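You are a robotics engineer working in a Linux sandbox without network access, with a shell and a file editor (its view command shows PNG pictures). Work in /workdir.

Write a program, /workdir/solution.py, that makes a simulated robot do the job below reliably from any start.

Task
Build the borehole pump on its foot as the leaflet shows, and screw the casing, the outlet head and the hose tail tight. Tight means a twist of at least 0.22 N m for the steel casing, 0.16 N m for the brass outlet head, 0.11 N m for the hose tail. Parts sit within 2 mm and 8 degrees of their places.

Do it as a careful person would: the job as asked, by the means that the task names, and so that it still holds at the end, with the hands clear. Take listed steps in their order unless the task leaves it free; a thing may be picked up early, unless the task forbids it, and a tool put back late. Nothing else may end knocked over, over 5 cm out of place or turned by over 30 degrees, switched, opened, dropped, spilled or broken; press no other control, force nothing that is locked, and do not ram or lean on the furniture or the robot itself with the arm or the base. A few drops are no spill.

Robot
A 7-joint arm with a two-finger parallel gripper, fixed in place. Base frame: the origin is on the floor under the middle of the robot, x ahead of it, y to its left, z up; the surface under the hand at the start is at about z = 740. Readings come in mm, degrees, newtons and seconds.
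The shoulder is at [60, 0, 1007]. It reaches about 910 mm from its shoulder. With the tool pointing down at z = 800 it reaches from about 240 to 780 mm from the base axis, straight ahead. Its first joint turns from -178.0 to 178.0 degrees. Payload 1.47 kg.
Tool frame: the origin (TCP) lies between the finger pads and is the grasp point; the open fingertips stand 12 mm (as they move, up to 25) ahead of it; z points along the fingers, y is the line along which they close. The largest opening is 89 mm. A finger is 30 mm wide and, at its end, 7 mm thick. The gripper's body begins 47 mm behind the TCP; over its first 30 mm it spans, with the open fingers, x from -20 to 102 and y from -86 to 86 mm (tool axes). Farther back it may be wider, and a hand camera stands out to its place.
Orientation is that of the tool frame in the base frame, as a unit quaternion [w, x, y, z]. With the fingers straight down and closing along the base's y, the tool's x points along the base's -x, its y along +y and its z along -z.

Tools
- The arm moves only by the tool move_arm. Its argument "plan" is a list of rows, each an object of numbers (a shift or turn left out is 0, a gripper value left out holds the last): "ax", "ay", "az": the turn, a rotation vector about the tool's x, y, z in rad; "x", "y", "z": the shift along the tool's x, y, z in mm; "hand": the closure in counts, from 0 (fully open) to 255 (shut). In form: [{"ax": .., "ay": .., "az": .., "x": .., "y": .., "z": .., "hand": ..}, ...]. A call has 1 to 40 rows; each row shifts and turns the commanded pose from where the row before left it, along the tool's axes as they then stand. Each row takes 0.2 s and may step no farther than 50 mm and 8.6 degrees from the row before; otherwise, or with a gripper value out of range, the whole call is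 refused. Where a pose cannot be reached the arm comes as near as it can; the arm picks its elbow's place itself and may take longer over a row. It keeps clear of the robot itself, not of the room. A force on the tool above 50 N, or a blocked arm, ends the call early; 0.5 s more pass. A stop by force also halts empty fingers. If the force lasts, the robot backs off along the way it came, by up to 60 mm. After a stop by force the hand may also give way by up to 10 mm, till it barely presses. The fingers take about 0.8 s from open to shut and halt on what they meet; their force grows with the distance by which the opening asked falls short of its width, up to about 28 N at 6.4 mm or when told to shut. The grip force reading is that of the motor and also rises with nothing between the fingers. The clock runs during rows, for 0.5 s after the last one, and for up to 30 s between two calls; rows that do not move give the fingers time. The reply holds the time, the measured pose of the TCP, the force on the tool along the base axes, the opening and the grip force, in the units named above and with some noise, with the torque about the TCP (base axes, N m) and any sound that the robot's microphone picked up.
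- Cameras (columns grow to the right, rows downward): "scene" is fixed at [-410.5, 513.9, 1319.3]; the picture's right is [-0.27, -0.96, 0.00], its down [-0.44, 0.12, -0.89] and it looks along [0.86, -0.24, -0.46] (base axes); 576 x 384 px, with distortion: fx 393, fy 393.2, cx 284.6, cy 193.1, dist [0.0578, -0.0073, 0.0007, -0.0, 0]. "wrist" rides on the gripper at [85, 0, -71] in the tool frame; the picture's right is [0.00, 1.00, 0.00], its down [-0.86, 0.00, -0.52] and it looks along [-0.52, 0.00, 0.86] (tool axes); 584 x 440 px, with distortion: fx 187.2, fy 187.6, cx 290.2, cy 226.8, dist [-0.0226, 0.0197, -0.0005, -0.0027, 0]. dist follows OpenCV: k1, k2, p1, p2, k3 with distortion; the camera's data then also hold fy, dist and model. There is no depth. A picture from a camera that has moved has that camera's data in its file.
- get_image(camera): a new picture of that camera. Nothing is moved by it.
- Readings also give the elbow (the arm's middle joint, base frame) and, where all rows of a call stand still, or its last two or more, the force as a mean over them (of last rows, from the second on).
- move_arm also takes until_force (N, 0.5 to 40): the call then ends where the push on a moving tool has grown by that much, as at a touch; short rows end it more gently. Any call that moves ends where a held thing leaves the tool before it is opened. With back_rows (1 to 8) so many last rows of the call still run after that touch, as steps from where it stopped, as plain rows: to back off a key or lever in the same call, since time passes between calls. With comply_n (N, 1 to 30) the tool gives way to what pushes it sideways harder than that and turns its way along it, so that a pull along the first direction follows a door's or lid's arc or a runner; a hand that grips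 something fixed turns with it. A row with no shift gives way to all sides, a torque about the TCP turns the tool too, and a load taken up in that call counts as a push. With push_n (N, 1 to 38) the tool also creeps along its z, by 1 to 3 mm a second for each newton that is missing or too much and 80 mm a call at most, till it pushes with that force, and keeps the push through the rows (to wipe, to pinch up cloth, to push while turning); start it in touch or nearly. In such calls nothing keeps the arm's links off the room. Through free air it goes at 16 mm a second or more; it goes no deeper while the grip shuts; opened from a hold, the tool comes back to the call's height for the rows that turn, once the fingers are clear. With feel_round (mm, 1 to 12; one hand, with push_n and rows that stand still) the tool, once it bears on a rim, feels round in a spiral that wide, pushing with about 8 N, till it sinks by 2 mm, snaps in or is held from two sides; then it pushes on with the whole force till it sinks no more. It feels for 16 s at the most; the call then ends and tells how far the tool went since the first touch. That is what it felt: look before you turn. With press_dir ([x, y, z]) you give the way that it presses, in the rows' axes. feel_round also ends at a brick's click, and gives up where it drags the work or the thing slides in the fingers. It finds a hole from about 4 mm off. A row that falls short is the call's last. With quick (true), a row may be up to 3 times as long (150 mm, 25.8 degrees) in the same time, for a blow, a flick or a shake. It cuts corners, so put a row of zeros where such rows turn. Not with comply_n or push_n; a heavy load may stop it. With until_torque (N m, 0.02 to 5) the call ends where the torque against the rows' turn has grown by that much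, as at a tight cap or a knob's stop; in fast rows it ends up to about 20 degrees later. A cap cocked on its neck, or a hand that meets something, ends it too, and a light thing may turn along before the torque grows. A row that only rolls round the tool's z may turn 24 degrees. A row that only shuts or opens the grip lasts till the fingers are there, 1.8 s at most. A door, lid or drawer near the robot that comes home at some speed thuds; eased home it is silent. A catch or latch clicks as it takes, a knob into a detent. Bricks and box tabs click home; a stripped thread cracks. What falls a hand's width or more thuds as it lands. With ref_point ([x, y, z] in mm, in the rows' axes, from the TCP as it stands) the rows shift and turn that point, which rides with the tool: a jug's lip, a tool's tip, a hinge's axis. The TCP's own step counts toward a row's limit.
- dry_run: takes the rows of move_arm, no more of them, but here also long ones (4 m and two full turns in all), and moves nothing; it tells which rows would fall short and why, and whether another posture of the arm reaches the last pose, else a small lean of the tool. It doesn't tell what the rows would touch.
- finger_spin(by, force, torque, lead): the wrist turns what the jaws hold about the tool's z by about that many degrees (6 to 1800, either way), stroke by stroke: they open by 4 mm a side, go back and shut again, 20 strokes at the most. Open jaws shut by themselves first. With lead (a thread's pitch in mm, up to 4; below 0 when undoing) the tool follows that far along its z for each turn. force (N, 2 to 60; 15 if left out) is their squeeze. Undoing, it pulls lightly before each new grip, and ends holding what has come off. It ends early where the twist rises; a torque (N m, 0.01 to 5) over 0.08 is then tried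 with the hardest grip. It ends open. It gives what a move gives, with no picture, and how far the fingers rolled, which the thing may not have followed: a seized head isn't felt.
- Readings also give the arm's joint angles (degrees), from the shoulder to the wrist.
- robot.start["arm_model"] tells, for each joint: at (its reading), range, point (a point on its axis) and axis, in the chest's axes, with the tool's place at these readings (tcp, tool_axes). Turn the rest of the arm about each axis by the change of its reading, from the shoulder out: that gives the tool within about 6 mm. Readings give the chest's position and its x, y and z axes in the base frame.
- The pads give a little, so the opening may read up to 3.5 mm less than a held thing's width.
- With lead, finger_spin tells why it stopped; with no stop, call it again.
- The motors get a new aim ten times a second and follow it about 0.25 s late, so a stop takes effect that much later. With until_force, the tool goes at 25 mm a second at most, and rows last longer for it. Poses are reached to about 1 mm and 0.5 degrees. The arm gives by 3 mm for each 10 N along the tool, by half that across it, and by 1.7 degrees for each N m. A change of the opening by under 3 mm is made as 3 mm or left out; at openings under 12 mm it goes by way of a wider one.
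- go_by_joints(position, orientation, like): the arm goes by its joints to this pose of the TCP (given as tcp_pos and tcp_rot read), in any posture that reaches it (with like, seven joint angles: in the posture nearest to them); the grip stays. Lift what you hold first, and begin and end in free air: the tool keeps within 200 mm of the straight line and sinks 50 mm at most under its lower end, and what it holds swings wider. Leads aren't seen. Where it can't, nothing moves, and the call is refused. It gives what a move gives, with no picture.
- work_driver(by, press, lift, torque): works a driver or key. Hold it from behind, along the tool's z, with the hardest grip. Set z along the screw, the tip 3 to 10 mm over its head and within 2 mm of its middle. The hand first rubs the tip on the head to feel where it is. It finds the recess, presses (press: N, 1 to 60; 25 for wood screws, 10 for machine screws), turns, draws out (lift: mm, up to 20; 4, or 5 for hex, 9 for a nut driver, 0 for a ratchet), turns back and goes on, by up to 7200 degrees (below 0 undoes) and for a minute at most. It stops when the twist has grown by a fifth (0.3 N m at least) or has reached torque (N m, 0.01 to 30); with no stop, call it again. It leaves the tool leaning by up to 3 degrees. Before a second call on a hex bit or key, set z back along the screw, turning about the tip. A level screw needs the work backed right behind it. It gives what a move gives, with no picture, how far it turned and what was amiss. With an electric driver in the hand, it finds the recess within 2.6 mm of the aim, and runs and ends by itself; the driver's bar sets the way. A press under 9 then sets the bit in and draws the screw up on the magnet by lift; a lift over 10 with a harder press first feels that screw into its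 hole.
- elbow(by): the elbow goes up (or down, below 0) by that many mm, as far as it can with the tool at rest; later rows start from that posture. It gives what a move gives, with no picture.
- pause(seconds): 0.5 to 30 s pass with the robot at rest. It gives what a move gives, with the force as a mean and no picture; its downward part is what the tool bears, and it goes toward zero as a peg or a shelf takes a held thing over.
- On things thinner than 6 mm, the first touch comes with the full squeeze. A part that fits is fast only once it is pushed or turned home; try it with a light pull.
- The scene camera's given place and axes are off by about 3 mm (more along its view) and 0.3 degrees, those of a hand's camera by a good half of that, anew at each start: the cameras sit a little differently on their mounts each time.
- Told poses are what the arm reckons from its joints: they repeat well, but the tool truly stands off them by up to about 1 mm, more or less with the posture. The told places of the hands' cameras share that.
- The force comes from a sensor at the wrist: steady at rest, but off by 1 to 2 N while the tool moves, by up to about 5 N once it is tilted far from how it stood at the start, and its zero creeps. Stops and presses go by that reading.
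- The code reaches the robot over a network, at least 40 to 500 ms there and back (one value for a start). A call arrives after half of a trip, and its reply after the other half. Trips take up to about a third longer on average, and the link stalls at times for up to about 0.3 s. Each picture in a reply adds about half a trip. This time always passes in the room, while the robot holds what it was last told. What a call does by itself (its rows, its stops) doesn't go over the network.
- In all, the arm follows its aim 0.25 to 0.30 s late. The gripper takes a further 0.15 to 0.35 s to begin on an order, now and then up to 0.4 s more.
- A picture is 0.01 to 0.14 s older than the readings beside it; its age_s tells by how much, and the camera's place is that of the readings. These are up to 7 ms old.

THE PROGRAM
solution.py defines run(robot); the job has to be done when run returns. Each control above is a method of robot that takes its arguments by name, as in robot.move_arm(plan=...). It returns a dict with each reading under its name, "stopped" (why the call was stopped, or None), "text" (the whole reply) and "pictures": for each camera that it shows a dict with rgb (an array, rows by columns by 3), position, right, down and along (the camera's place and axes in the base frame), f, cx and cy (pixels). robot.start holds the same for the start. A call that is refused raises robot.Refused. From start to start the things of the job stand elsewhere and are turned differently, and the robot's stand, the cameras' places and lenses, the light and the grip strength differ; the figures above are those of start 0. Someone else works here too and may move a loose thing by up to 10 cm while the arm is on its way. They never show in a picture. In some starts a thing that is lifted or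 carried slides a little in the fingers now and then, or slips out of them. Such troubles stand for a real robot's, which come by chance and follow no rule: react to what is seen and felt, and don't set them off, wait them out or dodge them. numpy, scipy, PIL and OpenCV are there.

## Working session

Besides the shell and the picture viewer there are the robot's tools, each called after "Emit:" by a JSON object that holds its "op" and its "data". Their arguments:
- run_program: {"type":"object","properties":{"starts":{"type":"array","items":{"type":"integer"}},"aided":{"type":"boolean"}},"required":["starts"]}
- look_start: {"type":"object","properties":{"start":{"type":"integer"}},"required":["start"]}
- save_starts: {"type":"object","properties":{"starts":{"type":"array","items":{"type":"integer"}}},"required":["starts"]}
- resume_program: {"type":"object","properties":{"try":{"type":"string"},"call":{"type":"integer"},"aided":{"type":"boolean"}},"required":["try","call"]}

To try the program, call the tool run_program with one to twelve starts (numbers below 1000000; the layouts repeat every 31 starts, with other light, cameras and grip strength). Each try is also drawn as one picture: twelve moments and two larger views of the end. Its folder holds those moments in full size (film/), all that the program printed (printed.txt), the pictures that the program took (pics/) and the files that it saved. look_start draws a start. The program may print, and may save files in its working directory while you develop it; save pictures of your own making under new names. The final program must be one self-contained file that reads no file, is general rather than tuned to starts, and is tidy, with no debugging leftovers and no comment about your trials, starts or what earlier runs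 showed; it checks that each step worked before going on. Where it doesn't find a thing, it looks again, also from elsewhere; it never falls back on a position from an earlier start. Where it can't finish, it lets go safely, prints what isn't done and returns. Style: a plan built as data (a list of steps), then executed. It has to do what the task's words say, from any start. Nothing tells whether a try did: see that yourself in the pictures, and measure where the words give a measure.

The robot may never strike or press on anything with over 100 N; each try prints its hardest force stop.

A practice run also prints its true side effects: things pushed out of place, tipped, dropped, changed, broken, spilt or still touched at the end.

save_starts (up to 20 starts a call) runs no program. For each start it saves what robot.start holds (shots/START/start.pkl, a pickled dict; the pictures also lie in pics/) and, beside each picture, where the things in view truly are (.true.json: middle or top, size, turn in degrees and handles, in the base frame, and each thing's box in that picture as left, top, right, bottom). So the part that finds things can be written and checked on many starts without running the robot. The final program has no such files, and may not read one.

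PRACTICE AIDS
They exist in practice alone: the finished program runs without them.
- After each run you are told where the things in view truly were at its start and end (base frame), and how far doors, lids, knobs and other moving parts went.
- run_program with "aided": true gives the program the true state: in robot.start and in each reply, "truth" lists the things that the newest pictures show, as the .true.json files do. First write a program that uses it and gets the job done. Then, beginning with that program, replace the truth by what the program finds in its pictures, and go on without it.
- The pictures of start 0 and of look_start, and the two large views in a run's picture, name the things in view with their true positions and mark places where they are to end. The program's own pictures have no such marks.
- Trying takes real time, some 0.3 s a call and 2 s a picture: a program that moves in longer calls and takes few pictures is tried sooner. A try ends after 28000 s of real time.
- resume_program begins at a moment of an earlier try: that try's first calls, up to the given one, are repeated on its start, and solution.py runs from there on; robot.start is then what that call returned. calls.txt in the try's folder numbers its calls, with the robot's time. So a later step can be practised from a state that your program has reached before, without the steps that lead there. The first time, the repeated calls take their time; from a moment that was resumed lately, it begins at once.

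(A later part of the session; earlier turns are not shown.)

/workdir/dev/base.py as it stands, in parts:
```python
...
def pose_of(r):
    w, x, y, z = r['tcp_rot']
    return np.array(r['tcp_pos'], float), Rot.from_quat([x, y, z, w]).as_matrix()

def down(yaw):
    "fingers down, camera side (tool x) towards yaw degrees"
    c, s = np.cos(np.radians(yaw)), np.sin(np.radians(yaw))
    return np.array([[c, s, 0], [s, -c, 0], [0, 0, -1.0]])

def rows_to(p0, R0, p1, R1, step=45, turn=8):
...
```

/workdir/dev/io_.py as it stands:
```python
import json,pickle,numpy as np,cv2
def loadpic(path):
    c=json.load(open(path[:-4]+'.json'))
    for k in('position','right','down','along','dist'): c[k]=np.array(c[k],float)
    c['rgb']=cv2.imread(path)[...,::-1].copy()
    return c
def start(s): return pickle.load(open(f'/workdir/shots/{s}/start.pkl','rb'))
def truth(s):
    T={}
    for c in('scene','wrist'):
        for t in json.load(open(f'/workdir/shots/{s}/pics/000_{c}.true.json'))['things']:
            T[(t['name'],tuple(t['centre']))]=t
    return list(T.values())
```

View /workdir/tmp/leaf.png

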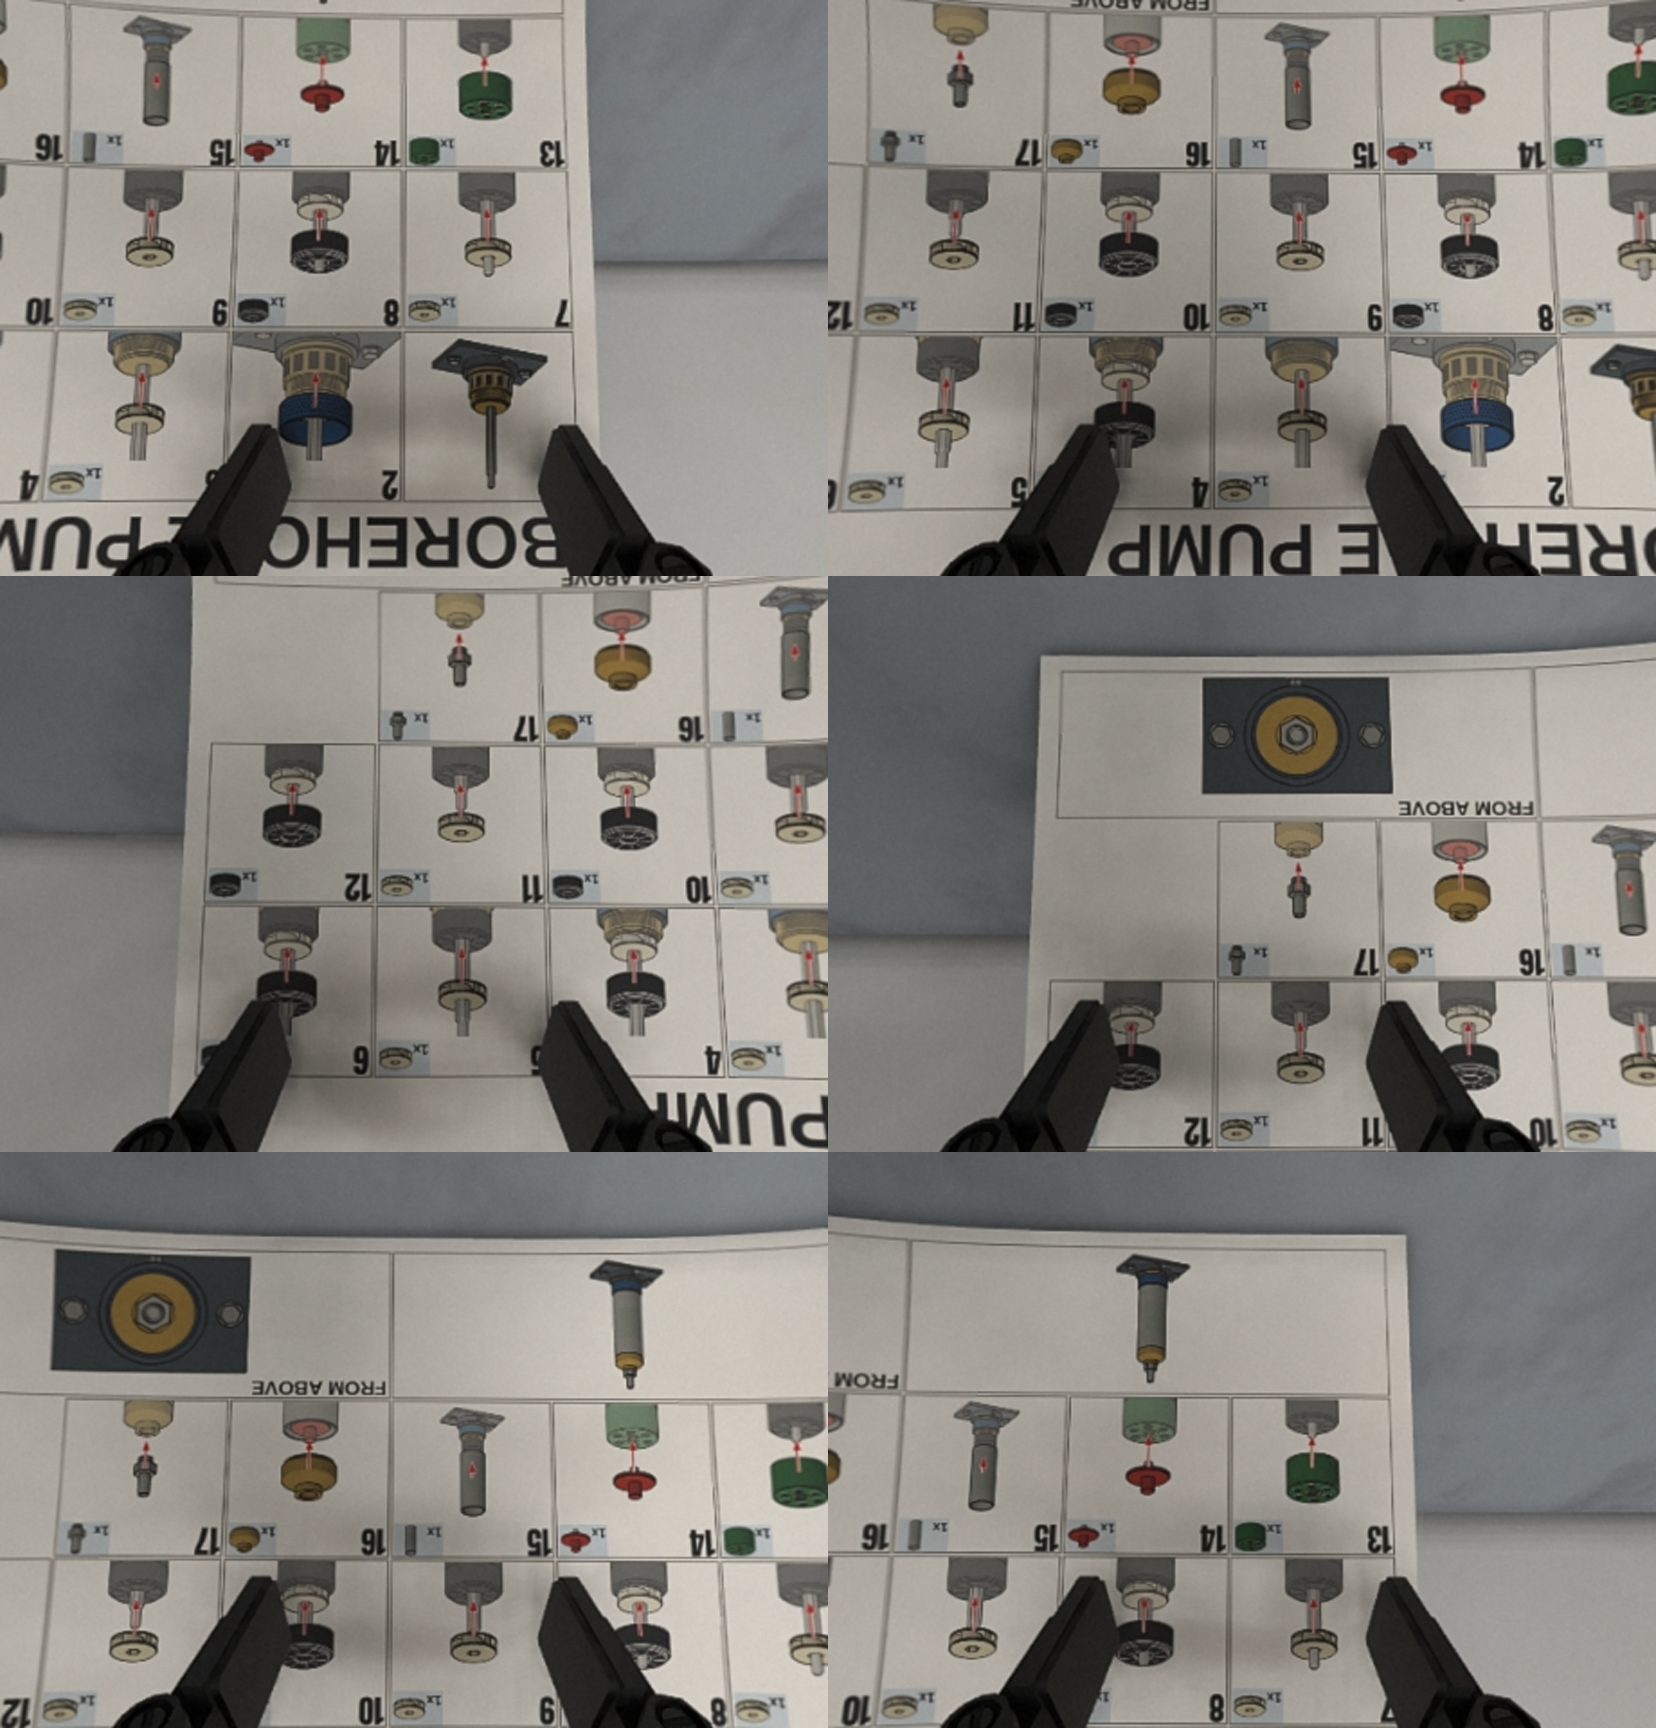

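View /workdir/tmp/parts.png

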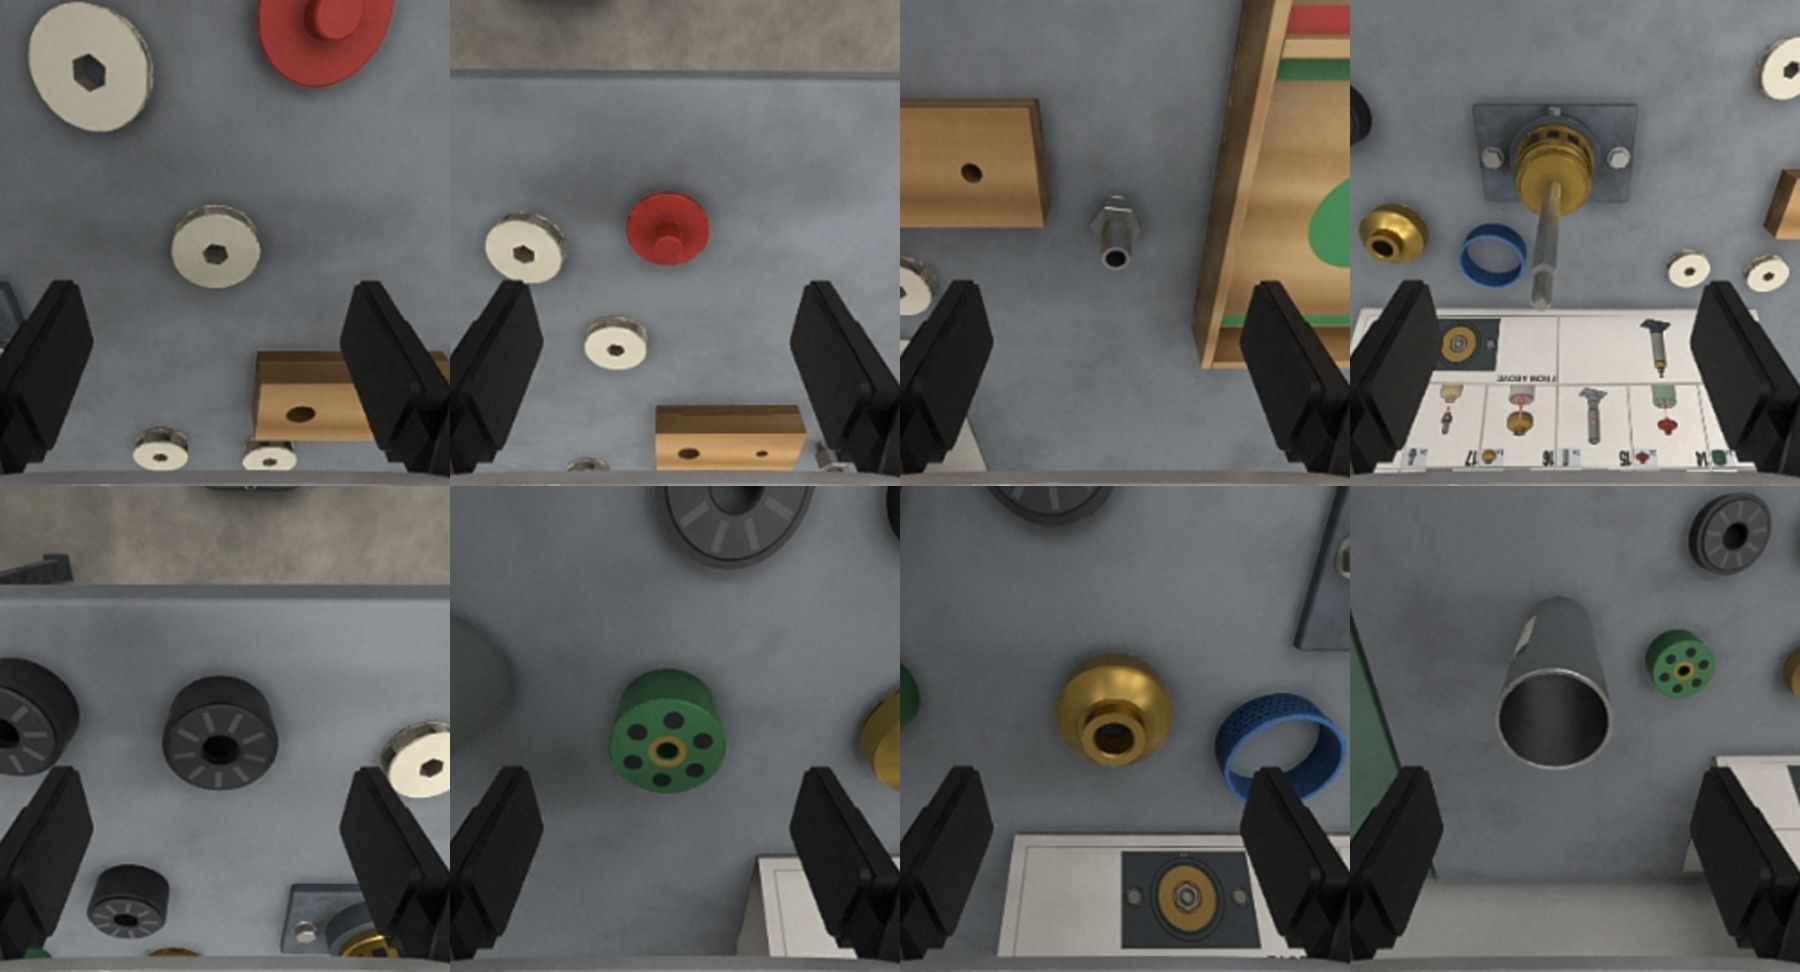

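View /workdir/runs/004_start1/film.png

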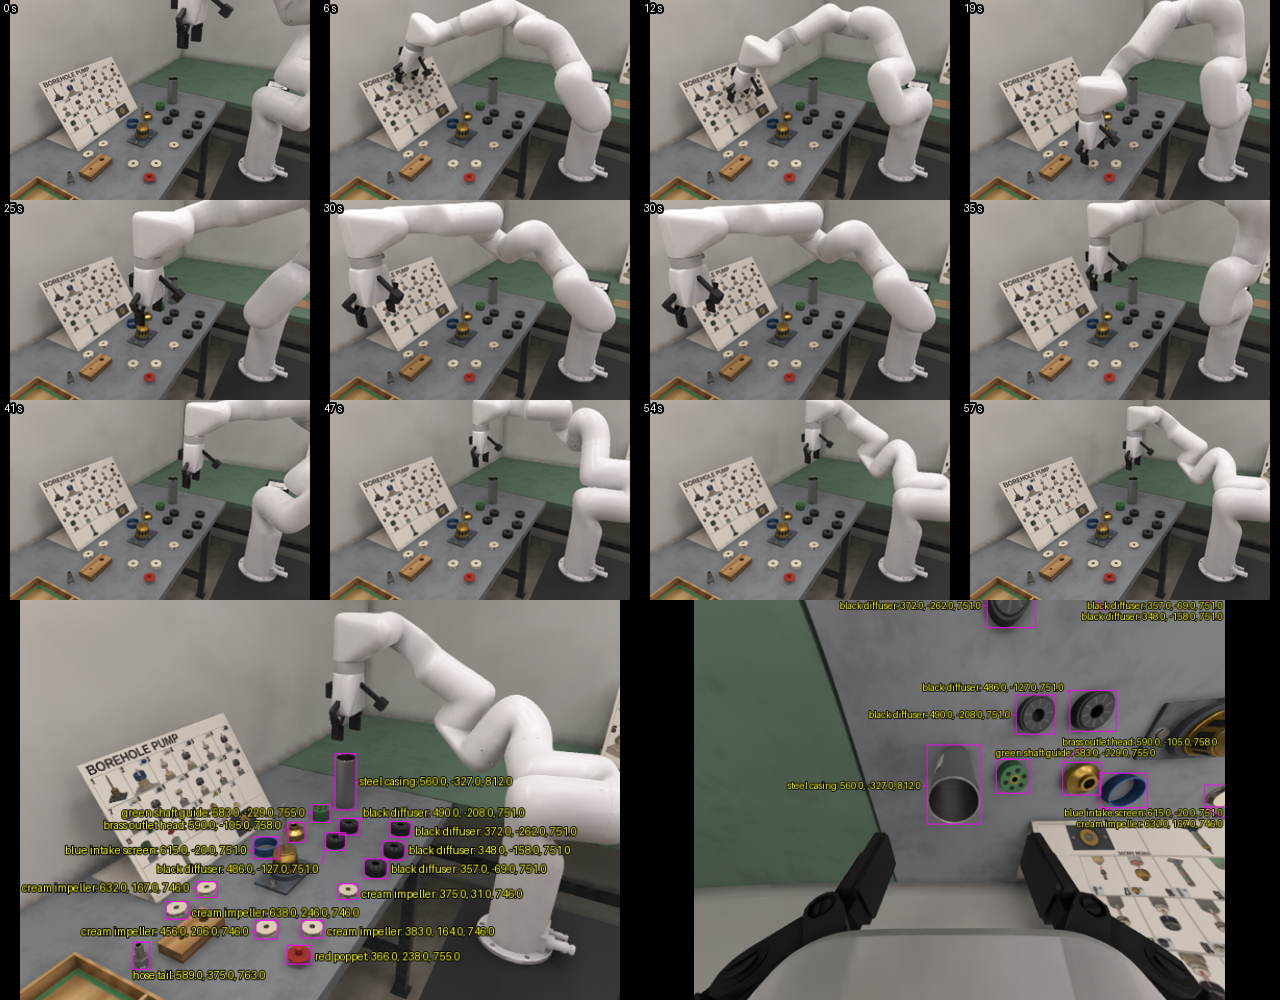

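```bash
cd /workdir; cat > dev/kin.py <<'E'

class Kin:
    def __init__(s, start):
        m = start['arm_model']
        s.at = np.array(m['at']); s.lim = np.array(m['range'])
        s.pt = np.array(m['point']) + start['chest position']; s.ax = np.array(m['axis'])
        s.ax = s.ax / np.linalg.norm(s.ax, axis=1)[:, None]
        s.p0 = np.array(m['tcp']) + start['chest position']; s.R0 = Rot.from_matrix(np.array(m['tool_axes']).T).as_matrix()
    def fk(s, q):
        R, t = np.eye(3), np.zeros(3); pts, axs = [], []
        for i in range(7):
            pts.append(R @ s.pt[i] + t); axs.append(R @ s.ax[i])
            Ri = cv2.Rodrigues(s.ax[i] * np.radians(q[i] - s.at[i]))[0]
            t = t + R @ (s.pt[i] - Ri @ s.pt[i]); R = R @ Ri
        return R @ s.p0 + t, R @ s.R0, np.array(pts), np.array(axs)
    def ik(s, p, R, q=None):
        az = np.degrees(np.arctan2(p[1], p[0] - 60))
        if q is None:
            yaw = np.degrees(np.arctan2(R[1, 1], R[0, 1])) + 90
            q = np.array([az, 20, 0, 90, 0, 70, (az - yaw + 180) % 360 - 180.0])
        q = np.array(q, float)
        for _ in range(60):
            pp, RR, pts, axs = s.fk(q)
            e = np.r_[p - pp, 200 * cv2.Rodrigues(R @ RR.T)[0].ravel(), -200 * np.radians(q[2])]
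            if np.abs(e).max() < 0.02: break
            J = np.vstack([np.cross(axs, pp - pts).T, 200 * axs.T, 200 * np.eye(7)[2]])
            dq = np.linalg.solve(J.T @ J + 30 * np.eye(7), J.T @ e)
            q = np.clip(q + np.degrees(dq) / max(1, np.abs(dq).max() / 0.3), s.lim[:, 0], s.lim[:, 1])
        return q, np.abs(e[:6]).max()

def quat(R):
    x, y, z, w = Rot.from_matrix(R).as_quat(); return [float(w), float(x), float(y), float(z)]
E
cat > dev/ex2.py <<'E'

def run(robot):
    K = Kin(robot.start)
    st = {'r': robot.start}; st['c'] = pose_of(robot.start)
    def rep(tag):
        p, R = pose_of(st['r']); pc, Rc = st['c']
        print(tag, st['r']['t'], 'err', np.round(p - pc, 1), np.round(np.degrees(Rot.from_matrix(R @ Rc.T).as_rotvec()), 2), st['r']['stopped'], st['r']['joint angles'], st['r']['force'])
    def go(p, R, step=45, **k):
        p0, R0 = st['c']; p = np.array(p, float)
        st['r'] = robot.move_arm(plan=rows_to(p0, R0, p, R, step), **k); st['c'] = (p, R); rep('go')
    def jump(p, R):
        p = np.array(p, float); q, e = K.ik(p, R); print('ik', np.round(q), e)
        st['r'] = robot.go_by_joints(position=list(map(float, p)), orientation=quat(R), like=list(map(float, q))); st['c'] = (p, R); rep('jump')
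    def shot(tag, c='wrist'):
        r = robot.get_image(camera=c); print('shot', tag, r['text'])
    F = np.array([515., 52, 0]); Z = np.array([0, 0, 1.])
    jump(F + 1000 * Z, down(90)); print(st['r']['text'])
    st['r'] = robot.pause(seconds=1); rep('pause')
    go(F + 935 * Z, down(90)); shot('a')
    for d in ([0.3, 0, 0], [0.6, 0, 0], [0.9, 0, 0], [0.9, 0.5, 0], [0.9, 1, 0], [0, 0, 0], [0, 0, 0], [0, 0, 1], [0, 0, 0], [0,0,10], [0,0,0]):
        go(F + 935 * Z + d, down(90))
    for y in (30, -30, -90, -150):
        go(F + 935 * Z, down(y)); shot('a')
    go(F + 1000 * Z, down(-150))
    jump(F + 1000 * Z, down(90))
    go(F + [0, 60, 1000], down(90))
    R = Rot.from_euler('x', -45, degrees=True).as_matrix() @ down(90)
    for c in ([0, 130, 930], [0, 135, 850], [0, 130, 815]):
        go(F + c - R @ np.array([85, 0, -71]) + [0, 60, 0], R); shot('side')
    shot('s', 'scene')
    go(F + [0, 90, 1020], down(90))
    for y in (67, -23):
        jump([260, 330, 1120], down(y)); shot('s', 'scene')
E
cat dev/base.py dev/kin.py dev/ex2.py > solution.py; python3 - <<'E'
import sys; sys.path.insert(0,'dev')
from io_ import *; from solution import *
d=start(1); K=Kin(d)
print(K.fk(d['joint angles'])[:2])
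for r in (600,700,720,740): print(r,K.ik(np.array([60.+r,0,765]),down(0)), K.ik(np.array([60.+r,0,765]),down(90))[1])
print(K.fk(np.zeros(7)))
E
```

```text
(array([ 298.04923359,  117.57895501, 1198.61753404]), array([[-9.99999113e-01, -2.50977834e-04,  1.30777962e-03],
       [-2.51807482e-04,  9.99999767e-01, -6.34268073e-04],
       [-1.30762013e-03, -6.34596819e-04, -9.99998944e-01]]))
600 (array([2.76038478e-02, 3.95854016e+01, 9.40897954e-09, 9.54631293e+01,
       5.64206479e-03, 4.49537602e+01, 2.61342810e-02]), np.float64(0.00023778344996117085)) 0.00023784088079992216
700 (array([2.53035049e-02, 6.21034774e+01, 4.01600330e-08, 5.48214274e+01,
       7.61944827e-03, 6.30771997e+01, 2.19637906e-02]), np.float64(0.0008168318605612512)) 0.0008224105365570722
720 (array([2.46476103e-02, 7.18125975e+01, 2.23801119e-07, 3.69676536e+01,
       8.12991643e-03, 7.12199677e+01, 2.12063534e-02]), np.float64(0.007859338163484608)) 0.008026310677678339
740 (array([2.42095932e-02, 7.63666854e+01, 1.96088165e-05, 2.86420132e+01,
       8.37777436e-03, 7.46413666e+01, 2.05777694e-02]), np.float64(16.231394753341874)) 16.26340048224256
(array([-4.12426392e+01, -1.92466210e-01,  1.88950800e+03]), array([[-9.99999881e-01, -4.85373932e-04, -4.14850143e-05],
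       [ 4.85375879e-04, -9.99999881e-01, -4.69230022e-05],
       [-4.14622342e-05, -4.69431325e-05,  9.99999998e-01]]), array([[ 5.99000000e+01, -1.00000000e-01,  1.00710000e+03],
       [ 5.99000000e+01, -1.00000000e-01,  1.00710000e+03],
       [ 5.98709072e+01, -9.52765908e-02,  1.30006279e+03],
       [ 1.12368302e+02, -6.75875737e-02,  1.30011589e+03],
       [ 3.48245707e+01, -9.27597352e-02,  1.64266069e+03],
       [ 3.48245707e+01, -9.27597352e-02,  1.64266069e+03],
       [-4.11566475e+01, -1.40537902e-01,  1.73970800e+03]]), array([[ 0.00000000e+00,  0.00000000e+00,  1.00000000e+00],
       [ 1.13064668e-04,  9.99999994e-01,  0.00000000e+00],
       [-8.32437684e-05, -7.58096521e-06,  9.99999997e-01],
       [ 1.71972494e-04,  9.99999983e-01,  5.98969849e-05],
       [-4.69281399e-05, -1.14760500e-04,  9.99999992e-01],
       [ 3.18508521e-04,  9.99999944e-01,  1.02215365e-04],
       [-4.15149561e-05, -4.68029878e-05,  9.99999998e-01]]))
```

Emit:
{"op": "run_program", "data": {"starts": [1]}}

```text
start 1: the program ran to its end; ended at 43 s after 38 calls; force stops 0; side effects: none; picture: runs/005_start1/film.png
truly, at the start (base frame, mm): blue intake screen middle [615.0, -20.0, 751.0], turned -179.0 degrees; cream impeller middle [632.0, 167.0, 746.0], turned 70.0 degrees; black diffuser middle [357.0, -69.0, 751.0], turned -123.0 degrees; cream impeller middle [383.0, 164.0, 746.0], turned 19.0 degrees; black diffuser middle [486.0, -127.0, 751.0], turned 7.0 degrees; cream impeller middle [456.0, 206.0, 746.0], turned 48.0 degrees; black diffuser middle [490.0, -208.0, 751.0], turned -136.0 degrees; cream impeller middle [638.0, 246.0, 746.0], turned 98.0 degrees; black diffuser middle [372.0, -262.0, 751.0], turned -165.0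 degrees; cream impeller middle [375.0, 31.0, 746.0], turned -138.0 degrees; black diffuser middle [348.0, -158.0, 751.0], turned -70.0 degrees; green shaft guide middle [583.0, -229.0, 755.0], turned 51.0 degrees; red poppet middle [366.0, 238.0, 755.0], turned -14.0 degrees; steel casing middle [560.0, -327.0, 812.0], turned 4.0 degrees; brass outlet head middle [590.0, -105.0, 758.0], turned 65.0 degrees; hose tail middle [589.0, 375.0, 763.0], turned -6.0 degrees
truly, at the end (base frame, mm): blue intake screen middle [615.0, -20.0, 751.0], turned -179.0 degrees; cream impeller middle [632.0, 167.0, 746.0], turned 70.0 degrees; black diffuser middle [357.0, -69.0, 751.0], turned -123.0 degrees; cream impeller middle [383.0, 164.0, 746.0], turned 19.0 degrees; black diffuser middle [486.0, -127.0, 751.0], turned 7.0 degrees; cream impeller middle [456.0, 206.0, 746.0], turned 48.0 degrees; black diffuser middle [490.0, -208.0, 751.0], turned -136.0 degrees; cream impeller middle [638.0, 246.0, 746.0], turned 98.0 degrees; black diffuser middle [372.0, -262.0, 751.0], turned -165.0 degrees; cream impeller middle [375.0, 31.0, 746.0], turned -138.0 degrees; black diffuser middle [348.0, -158.0, 751.0], turned -70.0 degrees; green shaft guide middle [583.0, -229.0, 755.0], turned 51.0 degrees; red poppet middle [366.0, 238.0, 755.0], turned -14.0 degrees; steel casing middle [560.0, -327.0, 812.0], turned 4.0 degrees; brass outlet head middle [590.0, -105.0, 758.0], turned 65.0 degrees; hose tail middle [589.0, 375.0, 763.0], turned -6.0 degrees
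0, 57.6, -83.5] [-0.1, -0.1, -0.3]
go 10.0 err [ 0.1 -0.3  0. ] [0.   0.   0.16] None [7.3, -0.2, -0.8, 122.7, -0.1, 57.6, -83.6] [0.3, 0.2, 0.2]
go 10.8 err [ 0.1 -0.2 -0.1] [0.   0.   0.16] None [7.3, -0.2, -0.8, 122.6, -0.1, 57.6, -83.6] [0.1, 0.1, 0.0]
go 11.7 err [ 0.1 -0.2  0.4] [0.   0.   0.16] None [7.3, -0.3, -0.8, 122.6, -0.1, 57.8, -83.6] [0.0, 0.0, 0.0]
go 12.5 err [ 0.2 -0.1  0.1] [0.   0.   0.16] None [7.3, -0.2, -0.8, 122.6, -0.1, 57.6, -83.6] [0.2, 0.1, 0.2]
go 13.3 err [-0.1  0.1  0. ] [0.   0.   0.16] None [7.3, -0.9, -0.8, 121.7, -0.1, 59.2, -83.6] [0.1, 0.1, -0.1]
go 14.2 err [0.  0.  0.1] [0.08 0.08 0.16] None [7.3, -0.2, -0.8, 122.6, 0.0, 57.6, -83.6] [0.0, 0.2, 0.1]
go 16.4 err [ 0.  -0.1  0.3] [-0.03  0.11 -0.34] None [7.0, -0.2, -0.5, 122.6, 0.0, 57.7, -23.3] [0.1, 0.0, 0.3]
shot a taken
go 18.9 err [ 0.1 -0.3  0.3] [ 0.14  0.08 -0.27] None [6.7, -0.2, -0.3, 122.6, 0.1, 57.6, 36.6] [-0.1, 0.2, -0.2]
shot a taken
go 21.3 err [-0.2  0.2  0.4] [ 0.08 -0.24 -0.16] None [6.4, -0.4, 0.1, 122.9, 0.1, 57.3, 96.6] [0.1, 0.0, 0.2]
shot a taken
go 23.7 err [ 0.  -0.1  0.4] [-0.05 -0.25  0.02] None [6.1, -0.4, 0.5, 122.9, -0.2, 57.3, 156.6] [0.1, 0.2, 0.3]
shot a taken
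go 25.0 err [-0.1  0.  -0.8] [-0.05 -0.25  0.16] None [6.0, -3.6, 0.6, 115.6, -0.1, 67.7, 156.4] [0.1, -0.1, -0.6]
ik [  7.  -3.   0. 115.   0.  68. -83.] 2.2990259139987756e-05
jump 30.5 err [ 0.3  0.4 -0.2] [-0.08  0.08  0.  ] None [10.9, -3.2, -4.2, 115.1, -0.4, 68.2, -83.1] [0.0, 0.0, 0.1]
go 31.5 err [-0.3  0.2  0. ] [-0.16  0.16 -0.16] None [14.2, -1.3, -0.3, 112.9, -0.2, 68.6, -75.9] [0.0, -0.1, 0.3]
go 33.4 err [0.4 1.1 1.3] [-0.08 -0.3   0.12] None [25.2, 20.3, 10.2, 100.9, -38.8, 89.9, -43.3] [-0.1, 0.1, 0.3]
shot side taken
go 34.8 err [-0.5  0.2 -0.7] [-0.23 -0.09  0.21] None [25.4, 27.5, 9.7, 104.1, -40.5, 82.2, -36.9] [0.0, 0.1, 0.2]
shot side taken
go 35.8 err [0.3 0.9 0.9] [-0.15 -0.16  0.24] None [25.1, 30.5, 9.2, 105.2, -41.8, 78.6, -34.6] [0.1, 0.3, 0.3]
shot side taken
shot s taken
go 38.1 err [-0.4  0.4  0.4] [0.   0.16 0.  ] None [7.5, -0.3, 9.9, 108.4, 0.1, 71.9, -72.7] [-0.1, 0.2, 0.5]
ik [ 59. -17.   0. 109.   0.  88.  -8.] 0.007983043150488811
jump 40.3 err [0.2 0.1 0.1] [ 0.13  0.22 -0.1 ] None [56.6, -16.9, 1.7, 109.1, 0.7, 87.8, -8.7] [0.1, 0.4, 0.0]
shot s taken
ik [ 59. -17.   0. 109.   0.  88.  82.] 0.007901000492665844
jump 43.1 err [-0.3  0.2  0.2] [ 0.22 -0.05  0.04] None [54.3, -17.2, 3.6, 109.3, 1.2, 87.6, 80.8] [0.2, 0.5, -0.1]
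shot s taken
```

```bash
cd /workdir; head -32 runs/005_start1/printed.txt | cut -c1-150; python3 -c "
import cv2,glob,numpy as np
f=sorted(glob.glob('runs/005_start1/pics/*wrist.png'))[1:]
print(f)
ims=[cv2.resize(cv2.imread(x)[140:290,250:335],None,fx=4,fy=4,interpolation=cv2.INTER_CUBIC) for x in f[:5]]
a=np.hstack(ims)
ims=[cv2.resize(cv2.imread(x)[120:350,222:362],None,fx=4,fy=4,interpolation=cv2.INTER_CUBIC) for x in f[5:8]]
b=np.hstack(ims); b=np.pad(b,((0,0),(0,a.shape[1]-b.shape[1]),(0,0)))
cv2.imwrite('tmp/a.png',np.vstack([a,b]))
f=sorted(glob.glob('runs/005_start1/pics/*scene.png'))[1:]; print(f)
ims=[cv2.resize(cv2.imread(x)[0:200,170:370],None,fx=4,fy=4,interpolation=cv2.INTER_CUBIC) for x in f[1:]]
cv2.imwrite('tmp/b.png',np.hstack(ims))
"
```

```text
ik [  7.  -3.   0. 115.   0.  68. -83.] 2.2990259139987756e-05
jump 1.9 err [ 0.6 -0.1 -0.3] [0.   0.   0.16] None [7.3, -3.2, -0.8, 115.2, -0.1, 68.1, -83.5] [-0.2, 0.0, 0.1]
t: 1.9
tcp_pos: [515.6, 51.9, 999.7]
tcp_rot: [0.0, 0.706, 0.708, 0.0]
force: [-0.2, 0.0, 0.1]
wrist_torque: [0.0, -0.03, 0.0]
opening: 88.8
finger_force: 0.0
joint angles: [7.3, -3.2, -0.8, 115.2, -0.1, 68.1, -83.5]
elbow: [96.0, 3.8, 1301.9]
chest position: [-0.1, -0.1, 1007.1]
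chest axes: [[1.0, -0.0001, 0.0], [0.0001, 1.0, 0.0], [0.0, 0.0, 1.0]]
pause 3.5 err [ 0.6  0.  -0.2] [0.   0.   0.16] None [7.4, -3.2, -0.8, 115.2, -0.1, 68.1, -83.5] [0.1, 0.1, 0.1]
go 4.7 err [0.2 0.  0. ] [0.08 0.08 0.16] None [7.3, -0.1, -0.8, 122.6, 0.0, 57.6, -83.6] [-0.1, -0.1, 0.2]
shot a taken
go 5.8 err [-0.2 -0.1  0.3] [0.   0.   0.16] None [7.3, -0.2, -0.8, 122.7, -0.1, 57.6, -83.6] [0.0, 0.1, 0.3]
go 6.6 err [0.6 0.4 0.1] [0.   0.   0.16] None [7.3, -0.1, -0.8, 122.5, 0.0, 57.6, -83.5] [0.2, 0.0, 0.1]
go 7.4 err [0.2 0.5 0.1] [0.   0.   0.16] None [7.3, -0.1, -0.8, 122.5, 0.0, 57.6, -83.5] [0.0, -0.1, -0.2]
go 8.3 err [0.2 0.1 0.1] [0.   0.   0.16] None [7.3, -0.1, -0.8, 122.5, 0.0, 57.6, -83.5] [0.1, 0.1, 0.0]
go 9.1 err [ 0.2 -0.4  0.1] [0.   0.   0.16] None [7.3, -0.1, -0.8, 122.5, 0.0, 57.6, -83.5] [-0.1, -0.1, -0.3]
go 10.0 err [ 0.1 -0.3  0. ] [0.   0.   0.16] None [7.3, -0.2, -0.8, 122.7, -0.1, 57.6, -83.6] [0.3, 0.2, 0.2]
go 10.8 err [ 0.1 -0.2 -0.1] [0.   0.   0.16] None [7.3, -0.2, -0.8, 122.6, -0.1, 57.6, -83.6] [0.1, 0.1, 0.0]
go 11.7 err [ 0.1 -0.2  0.4] [0.   0.   0.16] None [7.3, -0.3, -0.8, 122.6, -0.1, 57.8, -83.6] [0.0, 0.0, 0.0]
go 12.5 err [ 0.2 -0.1  0.1] [0.   0.   0.16] None [7.3, -0.2, -0.8, 122.6, -0.1, 57.6, -83.6] [0.2, 0.1, 0.2]
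go 13.3 err [-0.1  0.1  0. ] [0.   0.   0.16] None [7.3, -0.9, -0.8, 121.7, -0.1, 59.2, -83.6] [0.1, 0.1, -0.1]
go 14.2 err [0.  0.  0.1] [0.08 0.08 0.16] None [7.3, -0.2, -0.8, 122.6, 0.0, 57.6, -83.6] [0.0, 0.2, 0.1]
go 16.4 err [ 0.  -0.1  0.3] [-0.03  0.11 -0.34] None [7.0, -0.2, -0.5, 122.6, 0.0, 57.7, -23.3] [0.1, 0.0, 0.3]
shot a taken
go 18.9 err [ 0.1 -0.3  0.3] [ 0.14  0.08 -0.27] None [6.7, -0.2, -0.3, 122.6, 0.1, 57.6, 36.6] [-0.1, 0.2, -0.2]
shot a taken
go 21.3 err [-0.2  0.2  0.4] [ 0.08 -0.24 -0.16] None [6.4, -0.4, 0.1, 122.9, 0.1, 57.3, 96.6] [0.1, 0.0, 0.2]
['runs/005_start1/pics/004_wrist.png', 'runs/005_start1/pics/020_wrist.png', 'runs/005_start1/pics/022_wrist.png', 'runs/005_start1/pics/024_wrist.png', 'runs/005_start1/pics/027_wrist.png', 'runs/005_start1/pics/033_wrist.png', 'runs/005_start1/pics/035_wrist.png', 'runs/005_start1/pics/038_wrist.png']
['runs/005_start1/pics/039_scene.png', 'runs/005_start1/pics/042_scene.png', 'runs/005_start1/pics/044_scene.png']
```

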